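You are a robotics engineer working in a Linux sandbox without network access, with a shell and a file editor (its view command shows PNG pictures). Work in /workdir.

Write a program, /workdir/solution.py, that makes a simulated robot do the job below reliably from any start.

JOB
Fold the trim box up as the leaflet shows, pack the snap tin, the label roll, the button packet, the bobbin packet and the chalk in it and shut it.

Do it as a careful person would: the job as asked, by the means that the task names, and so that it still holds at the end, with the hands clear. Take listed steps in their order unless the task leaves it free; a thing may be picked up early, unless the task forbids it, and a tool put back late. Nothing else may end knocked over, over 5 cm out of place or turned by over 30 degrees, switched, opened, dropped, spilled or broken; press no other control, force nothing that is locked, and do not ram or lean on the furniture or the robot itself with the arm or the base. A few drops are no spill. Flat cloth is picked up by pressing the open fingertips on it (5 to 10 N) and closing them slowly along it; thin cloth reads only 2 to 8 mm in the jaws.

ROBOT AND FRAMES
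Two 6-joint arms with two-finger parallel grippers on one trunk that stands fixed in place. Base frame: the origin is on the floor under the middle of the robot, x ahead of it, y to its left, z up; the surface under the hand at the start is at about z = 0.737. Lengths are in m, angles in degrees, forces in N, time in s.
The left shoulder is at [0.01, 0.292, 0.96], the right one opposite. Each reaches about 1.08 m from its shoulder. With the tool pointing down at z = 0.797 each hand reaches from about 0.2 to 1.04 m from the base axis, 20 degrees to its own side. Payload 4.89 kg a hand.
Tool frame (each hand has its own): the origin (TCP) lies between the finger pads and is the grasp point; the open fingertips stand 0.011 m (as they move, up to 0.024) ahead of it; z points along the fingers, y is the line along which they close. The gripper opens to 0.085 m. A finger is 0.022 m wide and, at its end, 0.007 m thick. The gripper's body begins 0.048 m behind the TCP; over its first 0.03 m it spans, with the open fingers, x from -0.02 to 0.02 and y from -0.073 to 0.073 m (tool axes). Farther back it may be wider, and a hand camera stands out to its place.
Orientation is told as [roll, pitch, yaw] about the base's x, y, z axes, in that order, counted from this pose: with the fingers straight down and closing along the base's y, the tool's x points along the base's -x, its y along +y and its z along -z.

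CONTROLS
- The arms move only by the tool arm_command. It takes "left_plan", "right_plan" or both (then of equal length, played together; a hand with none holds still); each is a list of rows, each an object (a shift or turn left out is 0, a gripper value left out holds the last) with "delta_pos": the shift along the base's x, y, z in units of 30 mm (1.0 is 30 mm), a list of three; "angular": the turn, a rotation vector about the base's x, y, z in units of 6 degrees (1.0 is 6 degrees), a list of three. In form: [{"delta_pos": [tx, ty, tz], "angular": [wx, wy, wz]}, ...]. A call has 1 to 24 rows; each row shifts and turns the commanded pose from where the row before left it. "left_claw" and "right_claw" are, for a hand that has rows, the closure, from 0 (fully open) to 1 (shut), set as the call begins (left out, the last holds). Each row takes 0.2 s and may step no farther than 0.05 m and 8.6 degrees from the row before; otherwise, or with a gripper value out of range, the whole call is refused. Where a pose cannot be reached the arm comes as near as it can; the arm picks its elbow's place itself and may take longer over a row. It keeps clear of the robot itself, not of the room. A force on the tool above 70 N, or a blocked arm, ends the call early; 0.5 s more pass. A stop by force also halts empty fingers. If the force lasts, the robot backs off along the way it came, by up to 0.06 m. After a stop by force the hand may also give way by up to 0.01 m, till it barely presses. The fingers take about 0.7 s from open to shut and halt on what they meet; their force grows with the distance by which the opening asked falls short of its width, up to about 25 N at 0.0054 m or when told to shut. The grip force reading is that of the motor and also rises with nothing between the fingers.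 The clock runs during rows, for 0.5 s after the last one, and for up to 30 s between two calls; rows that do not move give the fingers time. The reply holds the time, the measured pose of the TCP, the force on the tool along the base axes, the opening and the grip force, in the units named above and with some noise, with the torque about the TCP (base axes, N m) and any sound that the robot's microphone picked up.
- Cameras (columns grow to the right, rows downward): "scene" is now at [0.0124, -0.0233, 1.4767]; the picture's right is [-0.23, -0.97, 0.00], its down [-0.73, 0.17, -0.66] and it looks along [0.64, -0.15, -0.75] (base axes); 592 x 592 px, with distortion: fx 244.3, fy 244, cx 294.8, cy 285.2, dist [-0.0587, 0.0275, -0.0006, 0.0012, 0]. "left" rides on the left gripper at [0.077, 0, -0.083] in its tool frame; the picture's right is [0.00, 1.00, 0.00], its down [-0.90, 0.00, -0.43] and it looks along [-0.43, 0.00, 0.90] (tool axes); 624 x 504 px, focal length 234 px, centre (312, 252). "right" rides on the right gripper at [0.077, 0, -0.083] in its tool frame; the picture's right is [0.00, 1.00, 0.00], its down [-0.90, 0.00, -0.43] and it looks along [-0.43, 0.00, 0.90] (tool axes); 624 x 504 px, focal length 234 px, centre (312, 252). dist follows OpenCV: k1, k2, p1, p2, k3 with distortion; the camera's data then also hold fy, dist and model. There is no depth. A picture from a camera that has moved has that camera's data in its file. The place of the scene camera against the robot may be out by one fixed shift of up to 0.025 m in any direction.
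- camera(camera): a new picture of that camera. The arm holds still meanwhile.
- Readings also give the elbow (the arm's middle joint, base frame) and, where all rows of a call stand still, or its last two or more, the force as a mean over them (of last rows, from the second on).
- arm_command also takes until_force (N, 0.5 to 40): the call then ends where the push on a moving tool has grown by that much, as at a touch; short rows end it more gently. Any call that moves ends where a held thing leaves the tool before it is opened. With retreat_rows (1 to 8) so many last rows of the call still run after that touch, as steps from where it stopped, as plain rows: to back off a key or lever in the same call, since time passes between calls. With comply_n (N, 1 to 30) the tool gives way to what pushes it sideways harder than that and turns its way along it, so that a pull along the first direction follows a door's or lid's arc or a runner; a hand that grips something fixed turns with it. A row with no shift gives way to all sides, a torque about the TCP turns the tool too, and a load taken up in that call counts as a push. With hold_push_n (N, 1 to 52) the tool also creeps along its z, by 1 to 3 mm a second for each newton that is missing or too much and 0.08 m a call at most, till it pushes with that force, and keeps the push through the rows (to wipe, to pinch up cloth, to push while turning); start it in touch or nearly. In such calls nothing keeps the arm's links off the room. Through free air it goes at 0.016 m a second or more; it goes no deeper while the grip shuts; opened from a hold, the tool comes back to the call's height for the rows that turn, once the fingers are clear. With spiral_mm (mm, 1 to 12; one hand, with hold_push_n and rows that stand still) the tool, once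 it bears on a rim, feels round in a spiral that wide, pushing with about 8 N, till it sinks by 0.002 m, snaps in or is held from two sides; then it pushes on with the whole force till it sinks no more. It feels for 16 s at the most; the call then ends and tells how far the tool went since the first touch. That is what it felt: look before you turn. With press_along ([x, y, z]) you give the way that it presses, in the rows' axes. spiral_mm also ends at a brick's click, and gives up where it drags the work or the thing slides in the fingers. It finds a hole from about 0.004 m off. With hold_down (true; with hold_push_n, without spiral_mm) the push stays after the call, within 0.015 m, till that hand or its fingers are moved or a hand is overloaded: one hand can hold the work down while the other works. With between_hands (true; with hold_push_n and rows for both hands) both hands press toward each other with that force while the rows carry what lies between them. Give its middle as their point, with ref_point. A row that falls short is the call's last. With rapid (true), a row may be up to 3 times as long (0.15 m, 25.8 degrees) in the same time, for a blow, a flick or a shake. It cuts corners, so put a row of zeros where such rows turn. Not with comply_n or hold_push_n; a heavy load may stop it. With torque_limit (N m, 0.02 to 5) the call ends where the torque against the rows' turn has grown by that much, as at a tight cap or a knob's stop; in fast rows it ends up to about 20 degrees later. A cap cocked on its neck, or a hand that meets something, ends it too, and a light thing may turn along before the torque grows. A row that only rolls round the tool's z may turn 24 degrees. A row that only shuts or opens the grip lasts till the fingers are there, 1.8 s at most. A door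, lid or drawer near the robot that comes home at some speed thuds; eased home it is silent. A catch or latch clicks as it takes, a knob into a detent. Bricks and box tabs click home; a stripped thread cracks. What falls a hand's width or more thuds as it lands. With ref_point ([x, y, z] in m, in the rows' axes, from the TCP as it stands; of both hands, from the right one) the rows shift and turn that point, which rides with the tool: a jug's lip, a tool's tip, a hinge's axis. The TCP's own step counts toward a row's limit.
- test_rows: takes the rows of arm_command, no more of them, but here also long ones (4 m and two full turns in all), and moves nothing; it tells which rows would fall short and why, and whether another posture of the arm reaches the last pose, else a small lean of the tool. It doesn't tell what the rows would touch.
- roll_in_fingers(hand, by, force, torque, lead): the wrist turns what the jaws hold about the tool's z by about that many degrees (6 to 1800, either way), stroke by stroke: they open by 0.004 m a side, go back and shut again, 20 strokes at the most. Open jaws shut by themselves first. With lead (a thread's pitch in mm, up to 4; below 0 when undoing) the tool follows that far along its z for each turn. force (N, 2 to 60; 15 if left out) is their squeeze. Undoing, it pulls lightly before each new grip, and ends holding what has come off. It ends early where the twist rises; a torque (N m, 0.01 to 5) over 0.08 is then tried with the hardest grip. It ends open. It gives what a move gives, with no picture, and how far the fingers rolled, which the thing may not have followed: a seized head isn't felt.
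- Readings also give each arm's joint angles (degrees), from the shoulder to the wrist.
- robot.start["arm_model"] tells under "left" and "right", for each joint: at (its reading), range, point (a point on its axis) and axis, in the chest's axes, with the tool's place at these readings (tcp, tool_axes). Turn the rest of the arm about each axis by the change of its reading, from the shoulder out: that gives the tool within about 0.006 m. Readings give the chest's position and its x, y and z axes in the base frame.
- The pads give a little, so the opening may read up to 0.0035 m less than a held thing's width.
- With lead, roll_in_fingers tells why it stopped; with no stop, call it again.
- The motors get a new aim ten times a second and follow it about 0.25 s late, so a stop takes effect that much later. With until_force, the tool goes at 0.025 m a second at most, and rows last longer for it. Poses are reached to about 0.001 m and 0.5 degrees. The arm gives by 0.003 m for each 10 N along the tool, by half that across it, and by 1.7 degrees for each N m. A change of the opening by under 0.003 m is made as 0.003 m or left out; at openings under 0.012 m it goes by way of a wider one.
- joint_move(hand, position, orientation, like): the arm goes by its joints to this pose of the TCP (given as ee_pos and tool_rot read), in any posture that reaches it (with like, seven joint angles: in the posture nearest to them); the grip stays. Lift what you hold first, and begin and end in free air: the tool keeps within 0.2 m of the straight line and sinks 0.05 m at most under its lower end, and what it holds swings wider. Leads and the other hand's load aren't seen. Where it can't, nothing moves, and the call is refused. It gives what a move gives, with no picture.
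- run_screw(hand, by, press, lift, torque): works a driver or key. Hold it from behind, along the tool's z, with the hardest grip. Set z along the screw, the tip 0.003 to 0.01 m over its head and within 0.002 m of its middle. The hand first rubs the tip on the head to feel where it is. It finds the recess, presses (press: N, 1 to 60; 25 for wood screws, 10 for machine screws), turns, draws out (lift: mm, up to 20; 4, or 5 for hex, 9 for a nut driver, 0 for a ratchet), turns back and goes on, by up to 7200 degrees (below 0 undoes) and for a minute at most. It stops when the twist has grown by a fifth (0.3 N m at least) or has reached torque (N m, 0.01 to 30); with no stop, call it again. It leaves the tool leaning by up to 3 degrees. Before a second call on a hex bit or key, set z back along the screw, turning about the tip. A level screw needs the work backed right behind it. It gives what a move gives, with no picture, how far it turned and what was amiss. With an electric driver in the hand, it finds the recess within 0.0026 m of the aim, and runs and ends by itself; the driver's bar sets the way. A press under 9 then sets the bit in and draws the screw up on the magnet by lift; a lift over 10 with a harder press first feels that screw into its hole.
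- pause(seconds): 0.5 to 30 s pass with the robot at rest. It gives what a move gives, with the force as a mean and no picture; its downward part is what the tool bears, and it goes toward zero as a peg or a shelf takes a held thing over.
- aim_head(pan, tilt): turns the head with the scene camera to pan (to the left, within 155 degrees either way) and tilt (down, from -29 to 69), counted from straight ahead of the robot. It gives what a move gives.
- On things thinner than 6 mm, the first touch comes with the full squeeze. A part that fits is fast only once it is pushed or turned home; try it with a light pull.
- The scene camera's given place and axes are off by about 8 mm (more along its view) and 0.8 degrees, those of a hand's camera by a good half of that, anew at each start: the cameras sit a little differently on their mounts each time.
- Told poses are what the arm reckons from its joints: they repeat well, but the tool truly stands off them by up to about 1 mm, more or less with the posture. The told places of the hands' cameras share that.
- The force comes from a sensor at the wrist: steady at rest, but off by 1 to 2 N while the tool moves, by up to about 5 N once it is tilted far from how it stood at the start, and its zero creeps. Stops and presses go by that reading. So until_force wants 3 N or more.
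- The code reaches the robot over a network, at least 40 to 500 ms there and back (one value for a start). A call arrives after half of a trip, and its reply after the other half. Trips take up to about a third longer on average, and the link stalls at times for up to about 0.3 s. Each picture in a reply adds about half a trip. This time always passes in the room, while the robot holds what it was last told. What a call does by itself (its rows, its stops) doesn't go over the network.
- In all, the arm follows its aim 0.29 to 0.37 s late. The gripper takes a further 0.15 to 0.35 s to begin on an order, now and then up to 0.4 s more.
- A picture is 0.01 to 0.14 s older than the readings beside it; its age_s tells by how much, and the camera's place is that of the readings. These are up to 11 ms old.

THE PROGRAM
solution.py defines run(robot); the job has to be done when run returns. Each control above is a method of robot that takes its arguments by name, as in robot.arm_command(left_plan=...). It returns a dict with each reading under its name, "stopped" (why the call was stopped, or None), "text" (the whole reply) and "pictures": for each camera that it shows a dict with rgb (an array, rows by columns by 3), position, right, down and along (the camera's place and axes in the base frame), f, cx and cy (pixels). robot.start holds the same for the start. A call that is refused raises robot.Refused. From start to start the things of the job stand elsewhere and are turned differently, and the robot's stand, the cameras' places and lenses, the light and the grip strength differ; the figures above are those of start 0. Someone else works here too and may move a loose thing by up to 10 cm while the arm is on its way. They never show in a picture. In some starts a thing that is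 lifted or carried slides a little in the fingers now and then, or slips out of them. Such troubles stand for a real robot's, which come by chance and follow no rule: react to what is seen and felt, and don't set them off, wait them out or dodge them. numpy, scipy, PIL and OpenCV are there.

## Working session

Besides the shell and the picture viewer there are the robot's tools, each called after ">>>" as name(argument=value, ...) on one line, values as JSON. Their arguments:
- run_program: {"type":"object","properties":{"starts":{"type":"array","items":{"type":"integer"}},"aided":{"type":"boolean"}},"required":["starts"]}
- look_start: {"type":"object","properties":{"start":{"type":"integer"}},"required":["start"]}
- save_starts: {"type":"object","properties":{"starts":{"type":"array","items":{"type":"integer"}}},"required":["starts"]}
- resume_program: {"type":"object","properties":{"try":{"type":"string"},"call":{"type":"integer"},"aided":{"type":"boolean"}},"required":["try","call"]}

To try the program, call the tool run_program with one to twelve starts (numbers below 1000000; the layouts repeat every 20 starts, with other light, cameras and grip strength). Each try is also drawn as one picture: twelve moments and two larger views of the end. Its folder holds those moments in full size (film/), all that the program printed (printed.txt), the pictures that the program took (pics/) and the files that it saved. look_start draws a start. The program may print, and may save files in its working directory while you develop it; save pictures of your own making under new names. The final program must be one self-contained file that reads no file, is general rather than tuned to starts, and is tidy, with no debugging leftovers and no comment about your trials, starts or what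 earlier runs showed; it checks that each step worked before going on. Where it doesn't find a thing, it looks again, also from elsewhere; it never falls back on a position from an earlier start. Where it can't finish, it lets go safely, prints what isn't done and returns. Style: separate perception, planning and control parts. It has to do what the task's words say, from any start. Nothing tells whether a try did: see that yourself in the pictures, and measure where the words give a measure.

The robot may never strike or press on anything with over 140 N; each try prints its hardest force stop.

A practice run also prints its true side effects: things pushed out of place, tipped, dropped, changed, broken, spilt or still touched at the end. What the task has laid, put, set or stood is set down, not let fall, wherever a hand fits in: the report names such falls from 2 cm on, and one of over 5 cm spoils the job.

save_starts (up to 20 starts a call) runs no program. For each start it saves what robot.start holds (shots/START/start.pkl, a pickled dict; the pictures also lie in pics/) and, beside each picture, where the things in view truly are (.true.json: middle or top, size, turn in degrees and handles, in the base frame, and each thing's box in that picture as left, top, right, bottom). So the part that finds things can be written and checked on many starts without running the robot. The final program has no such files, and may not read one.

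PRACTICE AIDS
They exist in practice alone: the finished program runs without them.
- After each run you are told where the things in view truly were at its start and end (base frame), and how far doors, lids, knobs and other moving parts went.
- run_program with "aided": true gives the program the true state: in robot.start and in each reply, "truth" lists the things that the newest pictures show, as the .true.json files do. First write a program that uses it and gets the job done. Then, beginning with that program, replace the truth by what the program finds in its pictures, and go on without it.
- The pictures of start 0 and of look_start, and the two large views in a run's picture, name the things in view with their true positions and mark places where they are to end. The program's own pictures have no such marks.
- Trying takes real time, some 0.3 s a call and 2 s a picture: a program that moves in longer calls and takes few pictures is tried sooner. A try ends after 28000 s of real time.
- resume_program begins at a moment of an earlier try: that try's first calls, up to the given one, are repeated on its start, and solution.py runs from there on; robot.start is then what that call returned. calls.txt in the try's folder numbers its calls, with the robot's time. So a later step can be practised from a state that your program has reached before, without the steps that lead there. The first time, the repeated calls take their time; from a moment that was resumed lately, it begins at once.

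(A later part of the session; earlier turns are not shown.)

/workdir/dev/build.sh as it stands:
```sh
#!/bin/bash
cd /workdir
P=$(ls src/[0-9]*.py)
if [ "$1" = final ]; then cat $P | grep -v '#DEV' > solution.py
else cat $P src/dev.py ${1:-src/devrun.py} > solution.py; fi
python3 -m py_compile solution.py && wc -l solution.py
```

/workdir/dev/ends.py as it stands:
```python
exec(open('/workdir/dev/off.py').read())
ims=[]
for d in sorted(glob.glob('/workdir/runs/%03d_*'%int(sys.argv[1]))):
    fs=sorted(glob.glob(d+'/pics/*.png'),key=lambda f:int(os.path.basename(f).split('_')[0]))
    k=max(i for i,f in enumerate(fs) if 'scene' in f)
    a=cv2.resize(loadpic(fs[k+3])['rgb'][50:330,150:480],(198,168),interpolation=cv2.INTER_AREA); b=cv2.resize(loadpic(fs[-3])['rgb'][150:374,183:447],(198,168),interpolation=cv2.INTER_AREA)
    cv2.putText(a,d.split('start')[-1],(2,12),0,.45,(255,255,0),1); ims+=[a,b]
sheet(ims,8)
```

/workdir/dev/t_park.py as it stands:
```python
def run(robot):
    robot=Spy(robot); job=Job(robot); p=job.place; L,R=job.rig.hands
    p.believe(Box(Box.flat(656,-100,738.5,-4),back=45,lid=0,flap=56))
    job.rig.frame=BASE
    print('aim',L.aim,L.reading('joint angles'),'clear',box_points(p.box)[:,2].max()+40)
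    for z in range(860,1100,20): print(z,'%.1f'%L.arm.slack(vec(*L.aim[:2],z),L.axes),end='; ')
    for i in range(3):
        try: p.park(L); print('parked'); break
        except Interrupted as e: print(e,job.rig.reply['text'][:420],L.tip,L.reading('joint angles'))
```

```bash
cd /workdir && dev/build.sh final && cp solution.py keep/final_d.py && awk 'length>120' solution.py | wc -l && diff keep/final_c.py solution.py
```

```text
1875 solution.py
0
203a204,209
>     def lifted(self, tip, axes, z):
>         """The fingertips raised to at least this height, and drawn toward the shoulder if the reach needs it."""
>         top, inward = vec(*tip[:2], max(tip[2], z)), vec(*(self.points[0] - tip)[:2], 0)
>         options = (top + back * inward / norm(inward) for back in range(0, 150, 5))
>         return next((option for option in options if self.slack(option, axes) > 2), top)
> 
617c623,628
<         return min(self.hand.arm.slack(self.tip + lift * Z, self.axes) for lift in (0, 105))
---
>         return min(self.hand.arm.slack(tip, self.axes) for tip in (self.tip, self.tip + 105 * Z, self.hover()[0]))
> 
>     def room(self, obstacles):
>         """The open gripper's least distance from the obstacles on its way down from hovering."""
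>         return min(gripper_gap(obstacles, *pose, min(self.width + 20, OPEN))
>                    for pose in poses_along([self.hover(), (self.tip, self.axes)]))
708c719
<         gap = gripper_gap(obstacles, grasp.tip, grasp.axes, min(grasp.width + 20, OPEN))
---
>         gap = grasp.room(obstacles)
724c735,736
<     return next((option for option in options if option.slack() > 8), None)
---
>     obstacles = np.vstack([table.clutter, box_points(box)])
>     return next((option for option in options if option.slack() > 8 and option.room(obstacles) > 8), None)
765c777
<         first, last = ((vec(*tip[:2], max(tip[2], level)), axes) for tip, axes in (start, goal))
---
>         first, last = ((arm.lifted(tip, axes, level), axes) for tip, axes in (start, goal))
864a877,881
>     def above(self, tip, z):
>         """A point within reach over this one, at least so high."""
>         frame = self.rig.frame
>         return frame.from_base(self.arm.lifted(*frame.pose_to_base(tip, self.axes), frame.origin[2] + z))
> 
883c900
<         """Ease off whatever the hand presses on and go straight up to at least this height."""
---
>         """Ease off whatever the hand presses on and go up to at least this height."""
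888c905
<                     self.go(tip + 3 * Z, vec(*tip[:2], max(z, tip[2] + 20)), step=30)
---
>                     self.go(tip + 3 * Z, self.above(tip + 20 * Z, z), step=30)
1325c1342
<                 ways[hand] = [vec(*hand.aim[:2], max(hand.aim[2], clear)), (spot, tool())]
---
>                 ways[hand] = [hand.above(hand.aim, clear), (spot, tool())]
1333c1350
<         self.rig.move({hand: unwound([(vec(*hand.aim[:2], max(hand.aim[2], pose[2] - 50)), hand.axes),
---
>         self.rig.move({hand: unwound([(hand.above(hand.aim, pose[2] - 50), hand.axes),
```

>>> run_program(starts=[5017,6100,6101,6102,6105,6106,6108,6109,6111,6116,6119])

```text
start 5017: the program ran to its end; ended at 858 s after 452 calls; force stops 0; side effects: none; picture: runs/078_start5017/film.png
truly, at the start (base frame, m): trim box middle [0.684, -0.089, 0.74], turned 7.0 degrees; snap tin middle [0.701, -0.351, 0.748], turned -147.0 degrees; trim box inside top [0.683, -0.088, 0.741], turned 7.0 degrees; label roll middle [0.585, 0.411, 0.748], turned 98.0 degrees; button packet middle [0.869, -0.429, 0.748], turned -47.0 degrees; bobbin packet middle [0.874, 0.029, 0.749], turned -93.0 degrees; chalk middle [0.707, 0.317, 0.747], turned 35.0 degrees; trim box left front ear middle [0.582, -0.214, 0.74], turned to -0.0 degrees (shut 90.0, open 0.0); trim box inner wall middle [0.703, -0.253, 0.74], turned to 0.0 degrees (shut 90.0, open 0.0); trim box wall top middle [0.7, -0.227, 0.74], turned to -0.0 degrees (shut 90.0, open 0.0); trim box lid flap middle [0.647, 0.226, 0.74], turned to 0.0 degrees (shut 90.0, open 0.0); trim box front wall middle [0.696, -0.199, 0.74], turned to -0.0 degrees (shut 90.0, open 0.0); trim box left side middle [0.569, -0.103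, 0.74], turned to 0.0 degrees (shut 90.0, open 0.0); trim box lid middle [0.659, 0.126, 0.74], turned to 0.0 degrees (shut 90.0, open 0.0); trim box left lid wing middle [0.553, 0.116, 0.74], turned to 0.0 degrees (shut 90.0, open 0.0); trim box right front ear middle [0.811, -0.188, 0.74], turned to -0.0 degrees (shut 90.0, open 0.0)
truly, at the end (base frame, m): trim box lid middle [0.677, -0.044, 0.787], turned to 93.4 degrees (shut 90.0, open 0.0); trim box left lid wing middle [0.591, -0.045, 0.768], turned to 93.7 degrees (shut 90.0, open 0.0); trim box left back ear middle [0.613, 0.034, 0.764], turned to 89.4 degrees (shut 90.0, open 0.0); trim box left side middle [0.585, -0.049, 0.764], turned to 89.4 degrees (shut 90.0, open 0.0); trim box back wall middle [0.678, 0.037, 0.764], turned to 87.4 degrees (shut 90.0, open 0.0); trim box wall top middle [0.675, -0.134, 0.788], turned to 91.4 degrees (shut 90.0, open 0.0); trim box lid flap middle [0.675, -0.126, 0.766], turned to 86.3 degrees (shut 90.0, open 0.0); trim box inner wall middle [0.675, -0.131, 0.764], turned to 87.7 degrees (shut 90.0, open 0.0); trim box front wall middle [0.675, -0.138, 0.764], turned to 89.4 degrees (shut 90.0, open 0.0); trim box right side middle [0.768, -0.053, 0.764], turned to 89.4 degrees (shut 90.0, open 0.0); leaflet middle [1.019, -0.121, 0.871], turned -92.0 degrees
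truly, parts that move: trim box left front ear turns from 90 (shut) to 0 (open) degrees: -0 at the start, -45.9 to 148.3 on the way, 89.6 at the end; trim box inner wall turns from 90 (shut) to 0 (open) degrees: 0 at the start, -1 to 108.2 on the way, 87.7 at the end; trim box wall top turns from 90 (shut) to 0 (open) degrees: -0 at the start, -0.1 to 98.8 on the way, 91.4 at the end; trim box lid flap turns from 90 (shut) to 0 (open) degrees: 0 at the start, 0 to 116.1 on the way, 86.3 at the end; trim box front wall turns from 90 (shut) to 0 (open) degrees: -0 at the start, -0 to 90.6 on the way, 89.4 at the end; trim box left side turns from 90 (shut) to 0 (open) degrees: 0 at the start, 0 to 151 on the way, 89.4 at the end; trim box lid turns from 90 (shut) to 0 (open) degrees: 0 at the start, 0 to 93.4 on the way, 93.4 at the end; trim box left lid wing turns from 90 (shut) to 0 (open) degrees: 0 at the start, 0 to 157.2 on the way, 93.7 at the end
The box is folded, packed and shut.

start 6100: the program ran to its end; ended at 984 s after 454 calls; force stops 0; side effects: none; picture: runs/078_start6100/film.png
truly, at the start (base frame, m): trim box middle [0.723, -0.139, 0.737], turned -12.0 degrees; snap tin middle [0.541, -0.258, 0.745], turned 96.0 degrees; trim box inside top [0.723, -0.137, 0.739], turned -12.0 degrees; label roll middle [0.608, 0.227, 0.746], turned 0.0 degrees; button packet middle [0.541, -0.415, 0.746], turned 133.0 degrees; bobbin packet middle [0.622, -0.541, 0.746], turned 12.0 degrees; chalk middle [0.88, 0.251, 0.744], turned 30.0 degrees; trim box left lid wing middle [0.666, 0.098, 0.737], turned to 0.0 degrees (shut 90.0, open 0.0); trim box left back ear middle [0.633, -0.007, 0.737], turned to 0.0 degrees (shut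 90.0, open 0.0); trim box lid middle [0.768, 0.073, 0.737], turned to 0.0 degrees (shut 90.0, open 0.0); trim box back wall middle [0.746, -0.03, 0.737], turned to -0.0 degrees (shut 90.0, open 0.0); trim box lid flap middle [0.789, 0.171, 0.737], turned to 0.0 degrees (shut 90.0, open 0.0); trim box left side middle [0.61, -0.115, 0.737], turned to 0.0 degrees (shut 90.0, open 0.0); trim box inner wall middle [0.688, -0.3, 0.737], turned to 0.0 degrees (shut 90.0, open 0.0); trim box wall top middle [0.694, -0.274, 0.737], turned to -0.0 degrees (shut 90.0, open 0.0); trim box front wall middle [0.7, -0.247, 0.737], turned to -0.0 degrees (shut 90.0, open 0.0)
truly, at the end (base frame, m): trim box lid middle [0.656, -0.094, 0.783], turned to 92.9 degrees (shut 90.0, open 0.0); trim box left lid wing middle [0.57, -0.095, 0.765], turned to 93.7 degrees (shut 90.0, open 0.0); trim box left side middle [0.564, -0.098, 0.761], turned to 89.3 degrees (shut 90.0, open 0.0); trim box back wall middle [0.658, -0.013, 0.761], turned to 88.2 degrees (shut 90.0, open 0.0); trim box wall top middle [0.654, -0.184, 0.785], turned to 91.0 degrees (shut 90.0, open 0.0); trim box lid flap middle [0.654, -0.176, 0.762], turned to 86.9 degrees (shut 90.0, open 0.0); trim box inner wall middle [0.654, -0.18, 0.761], turned to 88.2 degrees (shut 90.0, open 0.0); trim box front wall middle [0.654, -0.187, 0.761], turned to 89.4 degrees (shut 90.0, open 0.0); trim box right side middle [0.747, -0.102, 0.761], turned to 89.5 degrees (shut 90.0, open 0.0); leaflet middle [1.036, -0.028, 0.868], turned -92.0 degrees
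truly, parts that move: trim box left lid wing turns from 90 (shut) to 0 (open) degrees: 0 at the start, 0 to 156.8 on the way, 93.7 at the end; trim box left back ear turns from 90 (shut) to 0 (open) degrees: 0 at the start, -57 to 155.1 on the way, 89.4 at the end; trim box lid turns from 90 (shut) to 0 (open) degrees: 0 at the start, -0.4 to 92.9 on the way, 92.9 at the end; trim box back wall turns from 90 (shut) to 0 (open) degrees: -0 at the start, -0.1 to 90.5 on the way, 88.2 at the end; trim box lid flap turns from 90 (shut) to 0 (open) degrees: 0 at the start, 0 to 113.7 on the way, 86.9 at the end; trim box left side turns from 90 (shut) to 0 (open) degrees: 0 at the start, 0 to 154.1 on the way, 89.3 at the end; trim box inner wall turns from 90 (shut) to 0 (open) degrees: 0 at the start, -0.9 to 108.9 on the way, 88.2 at the end; trim box wall top turns from 90 (shut) to 0 (open) degrees: -0 at the start, -0.1 to 98.8 on the way, 91 at the end
The box is folded, packed and shut.

start 6101: the program ran to its end; ended at 913 s after 461 calls; force stops 0; side effects: none; picture: runs/078_start6101/film.png
truly, at the start (base frame, m): trim box middle [0.811, -0.01, 0.74], turned 6.0 degrees; snap tin middle [0.791, -0.304, 0.748], turned -26.0 degrees; trim box inside top [0.811, -0.009, 0.741], turned 6.0 degrees; label roll middle [0.883, 0.436, 0.748], turned -41.0 degrees; button packet middle [0.896, -0.273, 0.748], turned 79.0 degrees; bobbin packet middle [0.99, -0.317, 0.749], turned -125.0 degrees; chalk middle [0.935, 0.339, 0.747], turned 171.0 degrees; trim box left front ear middle [0.707, -0.133, 0.74], turned to -0.0 degrees (shut 90.0, open 0.0); trim box inner wall middle [0.827, -0.175, 0.74], turned to 0.0 degrees (shut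 90.0, open 0.0); trim box wall top middle [0.825, -0.148, 0.74], turned to -0.0 degrees (shut 90.0, open 0.0); trim box front wall middle [0.822, -0.121, 0.74], turned to -0.0 degrees (shut 90.0, open 0.0); trim box left side middle [0.696, -0.022, 0.74], turned to 0.0 degrees (shut 90.0, open 0.0)
truly, at the end (base frame, m): trim box lid middle [0.746, 0.006, 0.787], turned to 93.1 degrees (shut 90.0, open 0.0); trim box left lid wing middle [0.661, 0.004, 0.769], turned to 94.2 degrees (shut 90.0, open 0.0); trim box left side middle [0.655, -0.001, 0.764], turned to 89.3 degrees (shut 90.0, open 0.0); trim box back wall middle [0.746, 0.087, 0.764], turned to 87.4 degrees (shut 90.0, open 0.0); trim box wall top middle [0.746, -0.084, 0.788], turned to 91.1 degrees (shut 90.0, open 0.0); trim box lid flap middle [0.746, -0.076, 0.767], turned to 86.5 degrees (shut 90.0, open 0.0); trim box inner wall middle [0.746, -0.08, 0.764], turned to 88.1 degrees (shut 90.0, open 0.0); trim box front wall middle [0.746, -0.088, 0.764], turned to 89.4 degrees (shut 90.0, open 0.0); trim box right side middle [0.838, -0.001, 0.764], turned to 89.3 degrees (shut 90.0, open 0.0); leaflet middle [1.109, 0.09, 0.871], turned -95.0 degrees
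truly, parts that move: trim box left front ear turns from 90 (shut) to 0 (open) degrees: -0 at the start, -46.9 to 149.6 on the way, 89.6 at the end; trim box inner wall turns from 90 (shut) to 0 (open) degrees: 0 at the start, -1 to 108.8 on the way, 88.1 at the end; trim box wall top turns from 90 (shut) to 0 (open) degrees: -0 at the start, -0.1 to 99 on the way, 91.1 at the end; trim box front wall turns from 90 (shut) to 0 (open) degrees: -0 at the start, -0 to 90.6 on the way, 89.4 at the end; trim box left side turns from 90 (shut) to 0 (open) degrees: 0 at the start, 0 to 151.3 on the way, 89.3 at the end; trim box back wall turns from 90 (shut) to 0 (open) degrees: -0 at the start, -0.1 to 90.6 on the way, 87.4 at the end; trim box left back ear turns from 90 (shut) to 0 (open) degrees: 0 at the start, -46.9 to 156 on the way, 89.4 at the end; trim box lid turns from 90 (shut) to 0 (open) degrees: 0 at the start, 0 to 93.1 on the way, 93.1 at the end
The box is folded, packed and shut.

start 6102: the program ran to its end; ended at 757 s after 427 calls; force stops 0; side effects: none; picture: runs/078_start6102/film.png
truly, at the start (base frame, m): trim box middle [0.584, -0.109, 0.736], turned -20.0 degrees; snap tin middle [0.495, -0.381, 0.744], turned 94.0 degrees; trim box inside top [0.584, -0.107, 0.738], turned -20.0 degrees; label roll middle [0.668, 0.364, 0.745], turned -176.0 degrees; button packet middle [0.407, -0.339, 0.745], turned -57.0 degrees; bobbin packet middle [0.788, -0.352, 0.745], turned -9.0 degrees; chalk middle [0.895, 0.278, 0.743], turned 126.0 degrees; trim box lid flap middle [0.692, 0.189, 0.736], turned to 0.0 degrees (shut 90.0, open 0.0); trim box right front ear middle [0.654, -0.254, 0.736], turned to -0.0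 degrees (shut 90.0, open 0.0); trim box inner wall middle [0.527, -0.264, 0.736], turned to 0.0 degrees (shut 90.0, open 0.0); trim box wall top middle [0.537, -0.239, 0.736], turned to -0.0 degrees (shut 90.0, open 0.0); trim box front wall middle [0.546, -0.213, 0.736], turned to -0.0 degrees (shut 90.0, open 0.0); trim box lid middle [0.657, 0.095, 0.736], turned to 0.0 degrees (shut 90.0, open 0.0); trim box right side middle [0.692, -0.148, 0.736], turned to 0.0 degrees (shut 90.0, open 0.0); trim box right lid wing middle [0.758, 0.062, 0.736], turned to 0.0 degrees (shut 90.0, open 0.0); trim box left lid wing middle [0.559, 0.133, 0.736], turned to 0.0 degrees (shut 90.0, open 0.0)
truly, at the end (base frame, m): trim box lid middle [0.602, -0.092, 0.783], turned to 93.2 degrees (shut 90.0, open 0.0); trim box left lid wing middle [0.515, -0.092, 0.764], turned to 92.2 degrees (shut 90.0, open 0.0); trim box left side middle [0.51, -0.096, 0.761], turned to 89.4 degrees (shut 90.0, open 0.0); trim box back wall middle [0.604, -0.011, 0.761], turned to 87.9 degrees (shut 90.0, open 0.0); trim box wall top middle [0.599, -0.182, 0.784], turned to 91.3 degrees (shut 90.0, open 0.0); trim box lid flap middle [0.6, -0.174, 0.762], turned to 86.5 degrees (shut 90.0, open 0.0); trim box inner wall middle [0.599, -0.178, 0.761], turned to 87.8 degrees (shut 90.0, open 0.0); trim box front wall middle [0.599, -0.185, 0.761], turned to 89.4 degrees (shut 90.0, open 0.0); trim box right side middle [0.693, -0.101, 0.761], turned to 89.4 degrees (shut 90.0, open 0.0); leaflet middle [0.954, -0.061, 0.868], turned -93.0 degrees
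truly, parts that move: trim box lid flap turns from 90 (shut) to 0 (open) degrees: 0 at the start, 0 to 115.4 on the way, 86.5 at the end; trim box right front ear turns from 90 (shut) to 0 (open) degrees: -0 at the start, -32.4 to 148.1 on the way, 89.6 at the end; trim box inner wall turns from 90 (shut) to 0 (open) degrees: 0 at the start, -0.9 to 109 on the way, 87.8 at the end; trim box wall top turns from 90 (shut) to 0 (open) degrees: -0 at the start, -0.1 to 98.8 on the way, 91.3 at the end; trim box front wall turns from 90 (shut) to 0 (open) degrees: -0 at the start, -0 to 90.6 on the way, 89.4 at the end; trim box lid turns from 90 (shut) to 0 (open) degrees: 0 at the start, -0.1 to 93.2 on the way, 93.2 at the end; trim box right side turns from 90 (shut) to 0 (open) degrees: 0 at the start, 0 to 147.7 on the way, 89.4 at the end; trim box right lid wing turns from 90 (shut) to 0 (open) degrees: 0 at the start, 0 to 159.1 on the way, 94.9 at the end
The box is folded, packed and shut.

start 6105: the program ran to its end; ended at 847 s after 467 calls; force stops 0; side effects: none; picture: runs/078_start6105/film.png
truly, at the start (base frame, m): trim box middle [0.683, 0.009, 0.737], turned 9.0 degrees; snap tin middle [0.654, -0.256, 0.745], turned 71.0 degrees; trim box inside top [0.683, 0.011, 0.739], turned 9.0 degrees; label roll middle [0.554, 0.38, 0.746], turned 65.0 degrees; button packet middle [0.548, -0.209, 0.746], turned 149.0 degrees; bobbin packet middle [0.834, -0.306, 0.746], turned 7.0 degrees; chalk middle [0.791, 0.458, 0.744], turned 22.0 degrees; trim box lid middle [0.647, 0.222, 0.737], turned to 0.0 degrees (shut 90.0, open 0.0); trim box left lid wing middle [0.542, 0.208, 0.737], turned to 0.0 degrees (shut 90.0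, open 0.0); trim box back wall middle [0.665, 0.118, 0.737], turned to -0.0 degrees (shut 90.0, open 0.0); trim box lid flap middle [0.63, 0.322, 0.737], turned to 0.0 degrees (shut 90.0, open 0.0); trim box right lid wing middle [0.751, 0.243, 0.737], turned to 0.0 degrees (shut 90.0, open 0.0); trim box left back ear middle [0.551, 0.099, 0.737], turned to 0.0 degrees (shut 90.0, open 0.0); trim box inner wall middle [0.71, -0.154, 0.737], turned to 0.0 degrees (shut 90.0, open 0.0); trim box right back ear middle [0.778, 0.137, 0.737], turned to 0.0 degrees (shut 90.0, open 0.0); trim box left front ear middle [0.587, -0.121, 0.737], turned to -0.0 degrees (shut 90.0, open 0.0)
truly, at the end (base frame, m): trim box lid middle [0.653, 0.105, 0.784], turned to 93.4 degrees (shut 90.0, open 0.0); trim box left lid wing middle [0.566, 0.104, 0.766], turned to 92.4 degrees (shut 90.0, open 0.0); trim box left side middle [0.561, 0.099, 0.762], turned to 89.3 degrees (shut 90.0, open 0.0); trim box back wall middle [0.654, 0.186, 0.762], turned to 87.4 degrees (shut 90.0, open 0.0); trim box wall top middle [0.651, 0.015, 0.785], turned to 91.1 degrees (shut 90.0, open 0.0); trim box lid flap middle [0.652, 0.023, 0.763], turned to 86.3 degrees (shut 90.0, open 0.0); trim box inner wall middle [0.651, 0.019, 0.762], turned to 88.0 degrees (shut 90.0, open 0.0); trim box front wall middle [0.651, 0.011, 0.762], turned to 89.4 degrees (shut 90.0, open 0.0); trim box right side middle [0.744, 0.097, 0.762], turned to 89.3 degrees (shut 90.0, open 0.0); leaflet middle [0.989, -0.039, 0.869], turned -105.0 degrees
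truly, parts that move: trim box lid turns from 90 (shut) to 0 (open) degrees: 0 at the start, 0 to 93.4 on the way, 93.4 at the end; trim box left lid wing turns from 90 (shut) to 0 (open) degrees: 0 at the start, 0 to 155.1 on the way, 92.4 at the end; trim box back wall turns from 90 (shut) to 0 (open) degrees: -0 at the start, -0.1 to 90.6 on the way, 87.4 at the end; trim box lid flap turns from 90 (shut) to 0 (open) degrees: 0 at the start, 0 to 113.4 on the way, 86.3 at the end; trim box right lid wing turns from 90 (shut) to 0 (open) degrees: 0 at the start, 0 to 159.5 on the way, 95 at the end; trim box left back ear turns from 90 (shut) to 0 (open) degrees: 0 at the start, -48.3 to 158.9 on the way, 89.4 at the end; trim box inner wall turns from 90 (shut) to 0 (open) degrees: 0 at the start, -0.9 to 109.1 on the way, 88 at the end; trim box right back ear turns from 90 (shut) to 0 (open) degrees: 0 at the start, -42.4 to 154.8 on the way, 89.4 at the end
The box is folded, packed and shut.

start 6106: the program ran to its end; ended at 811 s after 452 calls; force stops 0; side effects: none; picture: runs/078_start6106/film.png
truly, at the start (base frame, m): trim box middle [0.706, 0.001, 0.744], turned -20.0 degrees; snap tin middle [0.784, -0.383, 0.752], turned 98.0 degrees; trim box inside top [0.707, 0.003, 0.745], turned -20.0 degrees; label roll middle [0.569, 0.175, 0.752], turned -135.0 degrees; button packet middle [0.552, -0.216, 0.752], turned 33.0 degrees; bobbin packet middle [0.678, -0.284, 0.753], turned -47.0 degrees; chalk middle [0.755, 0.407, 0.751], turned 5.0 degrees; trim box left lid wing middle [0.682, 0.243, 0.744], turned to 0.0 degrees (shut 90.0, open 0.0); trim box left back ear middle [0.635, 0.144, 0.744], turned to 0.0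 degrees (shut 90.0, open 0.0); trim box inner wall middle [0.649, -0.154, 0.744], turned to 0.0 degrees (shut 90.0, open 0.0); trim box wall top middle [0.659, -0.129, 0.744], turned to -0.0 degrees (shut 90.0, open 0.0); trim box front wall middle [0.668, -0.103, 0.744], turned to -0.0 degrees (shut 90.0, open 0.0); trim box lid middle [0.78, 0.204, 0.744], turned to 0.0 degrees (shut 90.0, open 0.0); trim box back wall middle [0.744, 0.105, 0.744], turned to -0.0 degrees (shut 90.0, open 0.0); trim box right front ear middle [0.776, -0.144, 0.744], turned to -0.0 degrees (shut 90.0, open 0.0); trim box left side middle [0.597, 0.041, 0.744], turned to 0.0 degrees (shut 90.0, open 0.0)
truly, at the end (base frame, m): trim box lid middle [0.668, 0.082, 0.791], turned to 93.1 degrees (shut 90.0, open 0.0); trim box left lid wing middle [0.582, 0.086, 0.772], turned to 92.9 degrees (shut 90.0, open 0.0); trim box left side middle [0.576, 0.082, 0.768], turned to 89.3 degrees (shut 90.0, open 0.0); trim box back wall middle [0.674, 0.162, 0.768], turned to 87.5 degrees (shut 90.0, open 0.0); trim box wall top middle [0.66, -0.009, 0.792], turned to 90.9 degrees (shut 90.0, open 0.0); trim box lid flap middle [0.661, 0.0, 0.77], turned to 86.6 degrees (shut 90.0, open 0.0); trim box inner wall middle [0.661, -0.005, 0.768], turned to 88.2 degrees (shut 90.0, open 0.0); trim box front wall middle [0.66, -0.012, 0.768], turned to 89.4 degrees (shut 90.0, open 0.0); trim box right side middle [0.758, 0.067, 0.768], turned to 89.7 degrees (shut 90.0, open 0.0); leaflet middle [1.008, 0.055, 0.875], turned -106.0 degrees
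truly, parts that move: trim box left lid wing turns from 90 (shut) to 0 (open) degrees: 0 at the start, 0 to 155.7 on the way, 92.9 at the end; trim box left back ear turns from 90 (shut) to 0 (open) degrees: 0 at the start, -49.9 to 154.7 on the way, 89.4 at the end; trim box inner wall turns from 90 (shut) to 0 (open) degrees: 0 at the start, -1 to 108.8 on the way, 88.2 at the end; trim box wall top turns from 90 (shut) to 0 (open) degrees: -0 at the start, -0.1 to 98.7 on the way, 90.9 at the end; trim box front wall turns from 90 (shut) to 0 (open) degrees: -0 at the start, -0 to 90.3 on the way, 89.4 at the end; trim box lid turns from 90 (shut) to 0 (open) degrees: 0 at the start, -0.1 to 93.1 on the way, 93.1 at the end; trim box back wall turns from 90 (shut) to 0 (open) degrees: -0 at the start, -0.1 to 90.6 on the way, 87.5 at the end; trim box right front ear turns from 90 (shut) to 0 (open) degrees: -0 at the start, -44.6 to 149.9 on the way, 89.6 at the end
The box is folded, packed and shut.

start 6108: the program ran to its end; ended at 851 s after 428 calls; force stops 0; side effects: none; picture: runs/078_start6108/film.png
truly, at the start (base frame, m): trim box middle [0.692, -0.073, 0.736], turned 12.0 degrees; snap tin middle [0.877, -0.319, 0.744], turned 24.0 degrees; trim box inside top [0.692, -0.071, 0.738], turned 12.0 degrees; label roll middle [0.726, 0.37, 0.745], turned -150.0 degrees; button packet middle [0.761, -0.325, 0.745], turned 36.0 degrees; bobbin packet middle [0.669, -0.472, 0.745], turned 52.0 degrees; chalk middle [0.86, 0.203, 0.743], turned -155.0 degrees; trim box left front ear middle [0.602, -0.206, 0.736], turned to -0.0 degrees (shut 90.0, open 0.0); trim box inner wall middle [0.726, -0.234, 0.736], turned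 to 0.0 degrees (shut 90.0, open 0.0); trim box lid middle [0.648, 0.139, 0.736], turned to 0.0 degrees (shut 90.0, open 0.0); trim box left lid wing middle [0.544, 0.121, 0.736], turned to 0.0 degrees (shut 90.0, open 0.0); trim box wall top middle [0.72, -0.208, 0.736], turned to -0.0 degrees (shut 90.0, open 0.0); trim box back wall middle [0.67, 0.036, 0.736], turned to -0.0 degrees (shut 90.0, open 0.0); trim box left back ear middle [0.557, 0.012, 0.736], turned to 0.0 degrees (shut 90.0, open 0.0); trim box lid flap middle [0.627, 0.238, 0.736], turned to 0.0 degrees (shut 90.0, open 0.0); trim box front wall middle [0.715, -0.181, 0.736], turned to -0.0 degrees (shut 90.0, open 0.0)
truly, at the end (base frame, m): trim box lid middle [0.641, -0.043, 0.783], turned to 93.0 degrees (shut 90.0, open 0.0); trim box left lid wing middle [0.555, -0.047, 0.764], turned to 94.6 degrees (shut 90.0, open 0.0); trim box left back ear middle [0.576, 0.033, 0.76], turned to 89.4 degrees (shut 90.0, open 0.0); trim box left side middle [0.549, -0.05, 0.76], turned to 89.3 degrees (shut 90.0, open 0.0); trim box back wall middle [0.64, 0.038, 0.76], turned to 88.0 degrees (shut 90.0, open 0.0); trim box wall top middle [0.642, -0.133, 0.784], turned to 90.9 degrees (shut 90.0, open 0.0); trim box left front ear middle [0.579, -0.134, 0.76], turned to 89.6 degrees (shut 90.0, open 0.0); trim box lid flap middle [0.642, -0.125, 0.762], turned to 86.8 degrees (shut 90.0, open 0.0); trim box inner wall middle [0.642, -0.129, 0.76], turned to 88.3 degrees (shut 90.0, open 0.0); trim box front wall middle [0.642, -0.137, 0.76], turned to 89.4 degrees (shut 90.0, open 0.0); trim box right side middle [0.733, -0.049, 0.76], turned to 89.3 degrees (shut 90.0, open 0.0); leaflet middle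 [1.03, -0.057, 0.867], turned -85.0 degrees
truly, parts that move: trim box left front ear turns from 90 (shut) to 0 (open) degrees: -0 at the start, -54.8 to 148.4 on the way, 89.6 at the end; trim box inner wall turns from 90 (shut) to 0 (open) degrees: 0 at the start, -1 to 108.4 on the way, 88.3 at the end; trim box lid turns from 90 (shut) to 0 (open) degrees: 0 at the start, 0 to 93 on the way, 93 at the end; trim box left lid wing turns from 90 (shut) to 0 (open) degrees: 0 at the start, 0 to 158.5 on the way, 94.6 at the end; trim box wall top turns from 90 (shut) to 0 (open) degrees: -0 at the start, -0.1 to 98.6 on the way, 90.9 at the end; trim box back wall turns from 90 (shut) to 0 (open) degrees: -0 at the start, -0.1 to 90.6 on the way, 88 at the end; trim box left back ear turns from 90 (shut) to 0 (open) degrees: 0 at the start, -54.7 to 156.8 on the way, 89.4 at the end; trim box lid flap turns from 90 (shut) to 0 (open) degrees: 0 at the start, 0 to 115.9 on the way, 86.8 at the end
The box is folded, packed and shut.

start 6109: the program ran to its end; ended at 848 s after 449 calls; force stops 0; side effects: none; picture: runs/078_start6109/film.png
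truly, at the start (base frame, m): trim box middle [0.76, -0.044, 0.742], turned -23.0 degrees; snap tin middle [0.695, -0.342, 0.75], turned 14.0 degrees; trim box inside top [0.76, -0.042, 0.743], turned -23.0 degrees; label roll middle [0.649, 0.434, 0.75], turned 56.0 degrees; button packet middle [0.785, -0.443, 0.75], turned 78.0 degrees; bobbin packet middle [0.897, -0.372, 0.751], turned -93.0 degrees; chalk middle [0.661, 0.306, 0.749], turned 22.0 degrees; trim box inner wall middle [0.695, -0.196, 0.742], turned to 0.0 degrees (shut 90.0, open 0.0); trim box wall top middle [0.706, -0.171, 0.742], turned to -0.0 degrees (shut 90.0, open 0.0); trim box front wall middle [0.716, -0.146, 0.742], turned to -0.0 degrees (shut 90.0, open 0.0); trim box left front ear middle [0.609, -0.102, 0.742], turned to -0.0 degrees (shut 90.0, open 0.0); trim box left back ear middle [0.696, 0.103, 0.742], turned to 0.0 degrees (shut 90.0, open 0.0); trim box right front ear middle [0.822, -0.192, 0.742], turned to -0.0 degrees (shut 90.0, open 0.0); trim box left lid wing middle [0.748, 0.199, 0.742], turned to 0.0 degrees (shut 90.0, open 0.0); trim box left side middle [0.653, 0.001, 0.742], turned to 0.0 degrees (shut 90.0, open 0.0); trim box back wall middle [0.803, 0.058, 0.742], turned to -0.0 degrees (shut 90.0, open 0.0)
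truly, at the end (base frame, m): trim box lid middle [0.746, 0.006, 0.789], turned to 92.2 degrees (shut 90.0, open 0.0); trim box left lid wing middle [0.66, 0.004, 0.77], turned to 92.8 degrees (shut 90.0, open 0.0); trim box left back ear middle [0.682, 0.084, 0.766], turned to 89.5 degrees (shut 90.0, open 0.0); trim box left side middle [0.654, 0.0, 0.766], turned to 89.2 degrees (shut 90.0, open 0.0); trim box back wall middle [0.747, 0.087, 0.766], turned to 88.4 degrees (shut 90.0, open 0.0); trim box wall top middle [0.745, -0.084, 0.79], turned to 90.5 degrees (shut 90.0, open 0.0); trim box lid flap middle [0.745, -0.076, 0.768], turned to 87.7 degrees (shut 90.0, open 0.0); trim box inner wall middle [0.745, -0.08, 0.766], turned to 88.6 degrees (shut 90.0, open 0.0); trim box front wall middle [0.745, -0.087, 0.766], turned to 89.4 degrees (shut 90.0, open 0.0); trim box right side middle [0.838, -0.002, 0.766], turned to 89.2 degrees (shut 90.0, open 0.0); leaflet middle [1.088, -0.122, 0.873], turned -86.0 degrees
truly, parts that move: trim box inner wall turns from 90 (shut) to 0 (open) degrees: 0 at the start, -1 to 108.7 on the way, 88.6 at the end; trim box wall top turns from 90 (shut) to 0 (open) degrees: -0 at the start, -0.1 to 99 on the way, 90.5 at the end; trim box front wall turns from 90 (shut) to 0 (open) degrees: -0 at the start, -0 to 90.9 on the way, 89.4 at the end; trim box left front ear turns from 90 (shut) to 0 (open) degrees: -0 at the start, -53.3 to 148.6 on the way, 89.6 at the end; trim box left back ear turns from 90 (shut) to 0 (open) degrees: 0 at the start, -53.3 to 156 on the way, 89.5 at the end; trim box right front ear turns from 90 (shut) to 0 (open) degrees: -0 at the start, -42.3 to 147.5 on the way, 89.6 at the end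; trim box left lid wing turns from 90 (shut) to 0 (open) degrees: 0 at the start, 0 to 155.6 on the way, 92.8 at the end; trim box left side turns from 90 (shut) to 0 (open) degrees: 0 at the start, 0 to 153 on the way, 89.2 at the end
The box is folded, packed and shut.

start 6111: the program ran to its end; ended at 915 s after 439 calls; force stops 0; side effects: none; picture: runs/078_start6111/film.png
truly, at the start (base frame, m): trim box middle [0.683, 0.035, 0.746], turned 22.0 degrees; snap tin middle [0.593, -0.337, 0.754], turned -8.0 degrees; trim box inside top [0.682, 0.036, 0.747], turned 22.0 degrees; label roll middle [0.874, 0.347, 0.754], turned 80.0 degrees; button packet middle [0.619, -0.246, 0.754], turned 90.0 degrees; bobbin packet middle [0.748, -0.279, 0.755], turned -180.0 degrees; chalk middle [0.655, 0.402, 0.753], turned 120.0 degrees; trim box left front ear middle [0.618, -0.113, 0.746], turned to -0.0 degrees (shut 90.0, open 0.0); trim box inner wall middle [0.745, -0.118, 0.746], turned to 0.0 degrees (shut 90.0, open 0.0); trim box lid middle [0.6, 0.235, 0.746], turned to 0.0 degrees (shut 90.0, open 0.0); trim box back wall middle [0.64, 0.137, 0.746], turned to -0.0 degrees (shut 90.0, open 0.0); trim box wall top middle [0.735, -0.093, 0.746], turned to -0.0 degrees (shut 90.0, open 0.0); trim box left lid wing middle [0.501, 0.198, 0.746], turned to 0.0 degrees (shut 90.0, open 0.0); trim box left back ear middle [0.534, 0.093, 0.746], turned to 0.0 degrees (shut 90.0, open 0.0); trim box front wall middle [0.725, -0.068, 0.746], turned to -0.0 degrees (shut 90.0, open 0.0); trim box right lid wing middle [0.697, 0.278, 0.746], turned to 0.0 degrees (shut 90.0, open 0.0)
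truly, at the end (base frame, m): trim box lid middle [0.634, 0.077, 0.792], turned to 92.8 degrees (shut 90.0, open 0.0); trim box left lid wing middle [0.548, 0.072, 0.774], turned to 92.8 degrees (shut 90.0, open 0.0); trim box left side middle [0.542, 0.069, 0.77], turned to 90.1 degrees (shut 90.0, open 0.0); trim box back wall middle [0.632, 0.158, 0.77], turned to 88.2 degrees (shut 90.0, open 0.0); trim box wall top middle [0.636, -0.013, 0.794], turned to 91.2 degrees (shut 90.0, open 0.0); trim box lid flap middle [0.635, -0.005, 0.771], turned to 87.0 degrees (shut 90.0, open 0.0); trim box inner wall middle [0.636, -0.009, 0.77], turned to 88.0 degrees (shut 90.0, open 0.0); trim box front wall middle [0.636, -0.016, 0.77], turned to 89.4 degrees (shut 90.0, open 0.0); trim box right side middle [0.726, 0.073, 0.77], turned to 89.3 degrees (shut 90.0, open 0.0); leaflet middle [0.966, 0.056, 0.877], turned -88.0 degrees
truly, parts that move: trim box left front ear turns from 90 (shut) to 0 (open) degrees: -0 at the start, -48.7 to 149.8 on the way, 89.6 at the end; trim box inner wall turns from 90 (shut) to 0 (open) degrees: 0 at the start, -1 to 108.8 on the way, 88 at the end; trim box lid turns from 90 (shut) to 0 (open) degrees: 0 at the start, 0 to 92.8 on the way, 92.8 at the end; trim box back wall turns from 90 (shut) to 0 (open) degrees: -0 at the start, -0.1 to 90.5 on the way, 88.2 at the end; trim box wall top turns from 90 (shut) to 0 (open) degrees: -0 at the start, -0.1 to 98.9 on the way, 91.2 at the end; trim box left lid wing turns from 90 (shut) to 0 (open) degrees: 0 at the start, 0 to 155.4 on the way, 92.8 at the end; trim box left back ear turns from 90 (shut) to 0 (open) degrees: 0 at the start, -48.6 to 157.4 on the way, 89.5 at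 the end; trim box front wall turns from 90 (shut) to 0 (open) degrees: -0 at the start, -0 to 90.6 on the way, 89.4 at the end
The box is folded, packed and shut.

start 6116: the program ran to its end; ended at 812 s after 447 calls; force stops 0; side effects: none; picture: runs/078_start6116/film.png
truly, at the start (base frame, m): trim box middle [0.692, 0.083, 0.733], turned -12.0 degrees; snap tin middle [0.67, -0.201, 0.741], turned -153.0 degrees; trim box inside top [0.692, 0.084, 0.734], turned -12.0 degrees; label roll middle [0.506, 0.303, 0.741], turned -43.0 degrees; button packet middle [0.65, -0.318, 0.741], turned 29.0 degrees; bobbin packet middle [0.907, -0.12, 0.742], turned -175.0 degrees; chalk middle [0.74, 0.498, 0.74], turned 128.0 degrees; trim box inner wall middle [0.657, -0.079, 0.733], turned to 0.0 degrees (shut 90.0, open 0.0); trim box left front ear middle [0.555, -0.003, 0.733], turned to -0.0 degrees (shut 90.0, open 0.0); trim box left lid wing middle [0.635, 0.319, 0.733], turned to 0.0 degrees (shut 90.0, open 0.0); trim box wall top middle [0.663, -0.052, 0.733], turned to -0.0 degrees (shut 90.0, open 0.0); trim box lid flap middle [0.759, 0.393, 0.733], turned to 0.0 degrees (shut 90.0, open 0.0); trim box lid middle [0.737, 0.294, 0.733], turned to 0.0 degrees (shut 90.0, open 0.0); trim box front wall middle [0.669, -0.026, 0.733], turned to -0.0 degrees (shut 90.0, open 0.0); trim box left back ear middle [0.602, 0.215, 0.733], turned to 0.0 degrees (shut 90.0, open 0.0); trim box back wall middle [0.715, 0.191, 0.733], turned to -0.0 degrees (shut 90.0, open 0.0)
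truly, at the end (base frame, m): trim box lid middle [0.675, 0.081, 0.779], turned to 93.6 degrees (shut 90.0, open 0.0); trim box left lid wing middle [0.589, 0.074, 0.761], turned to 92.7 degrees (shut 90.0, open 0.0); trim box left back ear middle [0.606, 0.154, 0.757], turned to 89.4 degrees (shut 90.0, open 0.0); trim box left side middle [0.584, 0.069, 0.757], turned to 89.4 degrees (shut 90.0, open 0.0); trim box back wall middle [0.671, 0.161, 0.757], turned to 87.5 degrees (shut 90.0, open 0.0); trim box wall top middle [0.68, -0.01, 0.781], turned to 91.8 degrees (shut 90.0, open 0.0); trim box lid flap middle [0.679, -0.001, 0.758], turned to 86.1 degrees (shut 90.0, open 0.0); trim box inner wall middle [0.68, -0.006, 0.757], turned to 87.4 degrees (shut 90.0, open 0.0); trim box front wall middle [0.68, -0.013, 0.757], turned to 89.4 degrees (shut 90.0, open 0.0); trim box right side middle [0.767, 0.079, 0.757], turned to 89.4 degrees (shut 90.0, open 0.0); leaflet middle [1.015, 0.152, 0.864], turned -80.0 degrees
truly, parts that move: trim box inner wall turns from 90 (shut) to 0 (open) degrees: 0 at the start, -1.1 to 108.5 on the way, 87.4 at the end; trim box left front ear turns from 90 (shut) to 0 (open) degrees: -0 at the start, -56.1 to 149.3 on the way, 89.6 at the end; trim box left lid wing turns from 90 (shut) to 0 (open) degrees: 0 at the start, 0 to 155.4 on the way, 92.7 at the end; trim box wall top turns from 90 (shut) to 0 (open) degrees: -0 at the start, -0.1 to 99.1 on the way, 91.8 at the end; trim box lid flap turns from 90 (shut) to 0 (open) degrees: 0 at the start, 0 to 115.8 on the way, 86.1 at the end; trim box lid turns from 90 (shut) to 0 (open) degrees: 0 at the start, 0 to 93.6 on the way, 93.6 at the end; trim box front wall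 turns from 90 (shut) to 0 (open) degrees: -0 at the start, -0 to 90.9 on the way, 89.4 at the end; trim box left back ear turns from 90 (shut) to 0 (open) degrees: 0 at the start, -56.1 to 156.4 on the way, 89.4 at the end
The box is folded, packed and shut.

start 6119: the program ran to its end; ended at 869 s after 449 calls; force stops 0; side effects: none; picture: runs/078_start6119/film.png
truly, at the start (base frame, m): trim box middle [0.625, -0.13, 0.747], turned -2.0 degrees; snap tin middle [0.608, -0.37, 0.755], turned 141.0 degrees; trim box inside top [0.625, -0.128, 0.748], turned -2.0 degrees; label roll middle [0.634, 0.273, 0.755], turned 128.0 degrees; button packet middle [0.475, -0.364, 0.755], turned -119.0 degrees; bobbin packet middle [0.776, -0.394, 0.756], turned 1.0 degrees; chalk middle [0.928, 0.216, 0.754], turned -156.0 degrees; trim box left lid wing middle [0.527, 0.093, 0.747], turned to 0.0 degrees (shut 90.0, open 0.0); trim box lid middle [0.632, 0.086, 0.747], turned to 0.0 degrees (shut 90.0, open 0.0); trim box left back ear middle [0.513, -0.016, 0.747], turned to 0.0 degrees (shut 90.0, open 0.0); trim box lid flap middle [0.635, 0.187, 0.747], turned to 0.0 degrees (shut 90.0, open 0.0); trim box back wall middle [0.629, -0.019, 0.747], turned to -0.0 degrees (shut 90.0, open 0.0); trim box right lid wing middle [0.738, 0.086, 0.747], turned to 0.0 degrees (shut 90.0, open 0.0); trim box left side middle [0.51, -0.126, 0.747], turned to 0.0 degrees (shut 90.0, open 0.0); trim box right back ear middle [0.744, -0.024, 0.747], turned to 0.0 degrees (shut 90.0, open 0.0); trim box inner wall middle [0.62, -0.295, 0.747], turned to 0.0 degrees (shut 90.0, open 0.0)
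truly, at the end (base frame, m): trim box lid middle [0.606, -0.02, 0.794], turned to 92.9 degrees (shut 90.0, open 0.0); trim box left lid wing middle [0.52, -0.016, 0.775], turned to 93.8 degrees (shut 90.0, open 0.0); trim box left side middle [0.514, -0.019, 0.771], turned to 89.4 degrees (shut 90.0, open 0.0); trim box back wall middle [0.612, 0.061, 0.771], turned to 87.8 degrees (shut 90.0, open 0.0); trim box wall top middle [0.598, -0.11, 0.795], turned to 90.5 degrees (shut 90.0, open 0.0); trim box lid flap middle [0.599, -0.102, 0.773], turned to 86.8 degrees (shut 90.0, open 0.0); trim box inner wall middle [0.599, -0.106, 0.771], turned to 88.6 degrees (shut 90.0, open 0.0); trim box front wall middle [0.598, -0.113, 0.771], turned to 89.4 degrees (shut 90.0, open 0.0); trim box right side middle [0.697, -0.034, 0.771], turned to 89.3 degrees (shut 90.0, open 0.0); leaflet middle [0.907, -0.157, 0.878], turned -96.0 degrees
truly, parts that move: trim box left lid wing turns from 90 (shut) to 0 (open) degrees: 0 at the start, 0 to 157.3 on the way, 93.8 at the end; trim box lid turns from 90 (shut) to 0 (open) degrees: 0 at the start, 0 to 92.9 on the way, 92.9 at the end; trim box left back ear turns from 90 (shut) to 0 (open) degrees: 0 at the start, -55.7 to 157.6 on the way, 89.4 at the end; trim box lid flap turns from 90 (shut) to 0 (open) degrees: 0 at the start, 0 to 116.5 on the way, 86.8 at the end; trim box back wall turns from 90 (shut) to 0 (open) degrees: -0 at the start, -0.1 to 90.6 on the way, 87.8 at the end; trim box right lid wing turns from 90 (shut) to 0 (open) degrees: 0 at the start, 0 to 155.8 on the way, 92.9 at the end; trim box left side turns from 90 (shut) to 0 (open) degrees: 0 at the start, 0 to 153.7 on the way, 89.4 at the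 end; trim box right back ear turns from 90 (shut) to 0 (open) degrees: 0 at the start, -49.4 to 156.4 on the way, 89.4 at the end
The box is folded, packed and shut.
```

```bash
cd /workdir && cmp solution.py keep/final_d.py && echo "solution.py == final_d" && python3 dev/ends.py 78 && cp pics/m.png pics/ends78.png && dev/build.sh dev/t_park.py
```

```text
solution.py == final_d
2059 solution.py
```

View /workdir/pics/ends78.png

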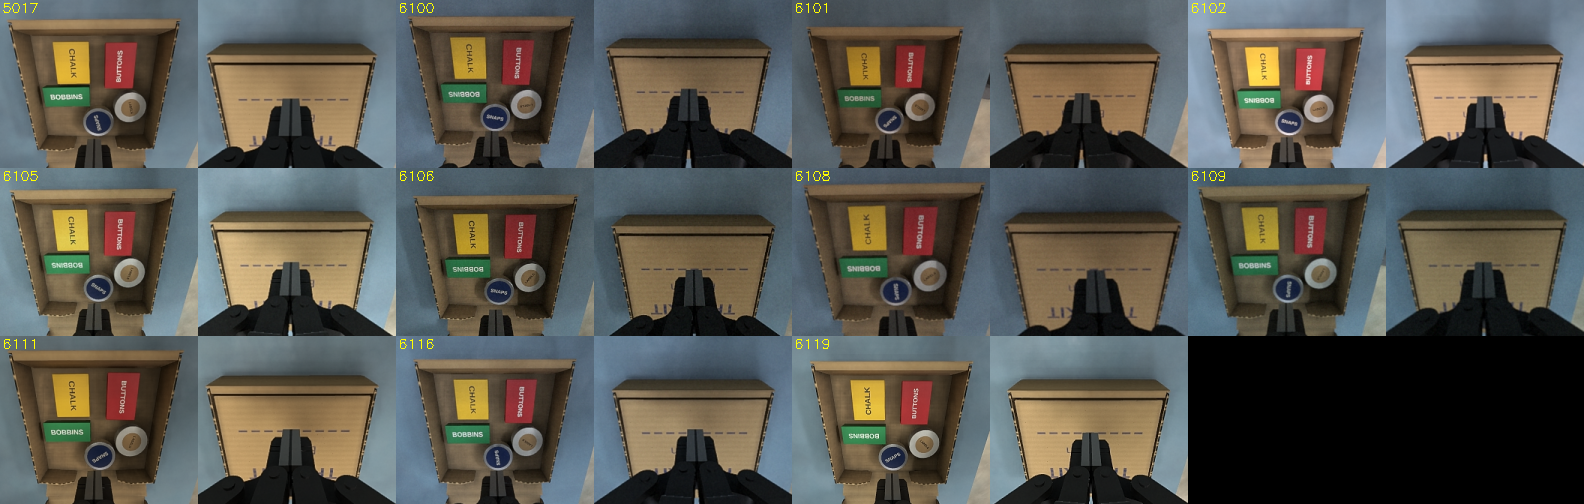

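>>> resume_program(try="076_start5017", call=381)

```text
start 5017: the program ran to its end; ended at 718 s after 2 calls; force stops 0; side effects: none; picture: runs/079_start5017/film.png
truly, at the start (base frame, m): trim box middle [0.684, -0.089, 0.74], turned 7.0 degrees; snap tin middle [0.701, -0.351, 0.748], turned -147.0 degrees; trim box inside top [0.683, -0.088, 0.741], turned 7.0 degrees; label roll middle [0.585, 0.411, 0.748], turned 98.0 degrees; button packet middle [0.869, -0.429, 0.748], turned -47.0 degrees; bobbin packet middle [0.874, 0.029, 0.749], turned -93.0 degrees; chalk middle [0.707, 0.317, 0.747], turned 35.0 degrees; trim box left front ear middle [0.582, -0.214, 0.74], turned to -0.0 degrees (shut 90.0, open 0.0); trim box inner wall middle [0.703, -0.253, 0.74], turned to 0.0 degrees (shut 90.0, open 0.0); trim box wall top middle [0.7, -0.227, 0.74], turned to -0.0 degrees (shut 90.0, open 0.0); trim box lid flap middle [0.647, 0.226, 0.74], turned to 0.0 degrees (shut 90.0, open 0.0); trim box front wall middle [0.696, -0.199, 0.74], turned to -0.0 degrees (shut 90.0, open 0.0); trim box left side middle [0.569, -0.103, 0.74], turned to 0.0 degrees (shut 90.0, open 0.0); trim box lid middle [0.659, 0.126, 0.74], turned to 0.0 degrees (shut 90.0, open 0.0); trim box left lid wing middle [0.553, 0.116, 0.74], turned to 0.0 degrees (shut 90.0, open 0.0); trim box right front ear middle [0.811, -0.188, 0.74], turned to -0.0 degrees (shut 90.0, open 0.0)
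truly, at the end (base frame, m): trim box middle [0.656, -0.1, 0.74], turned -4.0 degrees; snap tin middle [0.654, -0.05, 0.751], turned -81.0 degrees; trim box inside top [0.656, -0.098, 0.741], turned -4.0 degrees; label roll middle [0.602, -0.074, 0.751], turned 102.0 degrees; button packet middle [0.618, -0.134, 0.751], turned -94.0 degrees; bobbin packet middle [0.861, -0.065, 0.749], turned -94.0 degrees; chalk middle [0.707, 0.317, 0.747], turned 35.0 degrees
truly, parts that move: trim box left front ear turns from 90 (shut) to 0 (open) degrees: -0 at the start, -0 to -0 on the way, -0 at the end; trim box inner wall turns from 90 (shut) to 0 (open) degrees: 0 at the start, 0 to 0 on the way, 0 at the end; trim box wall top turns from 90 (shut) to 0 (open) degrees: -0 at the start, -0 to 91.3 on the way, 91.3 at the end; trim box lid flap turns from 90 (shut) to 0 (open) degrees: 0 at the start, 0 to 55.4 on the way, 55.4 at the end; trim box front wall turns from 90 (shut) to 0 (open) degrees: -0 at the start, -0 to -0 on the way, -0 at the end; trim box left side turns from 90 (shut) to 0 (open) degrees: 0 at the start, 0 to 0 on the way, 0 at the end; trim box lid turns from 90 (shut) to 0 (open) degrees: 0 at the start, 0 to 3.1 on the way, 3.1 at the end; trim box left lid wing turns from 90 (shut) to 0 (open) degrees: 0 at the start, 0 to 92.2 on the way, 92.2 at the end
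aim [874.8  28.1 866.9] [17.2 71.4  0.  15.  86.4 90.  13.1] clear 967.946352536318
860 5.9; 880 1.6; 900 -3.1; 920 -8.3; 940 -14.0; 960 -20.1; 980 -26.6; 1000 -33.5; 1020 -40.9; 1040 -48.7; 1060 -56.8; 1080 -65.3; parked
```

```bash
cd /workdir && dev/build.sh final && cmp solution.py keep/final_d.py && echo "solution.py == final_d"
```

```text
1875 solution.py
solution.py == final_d
```

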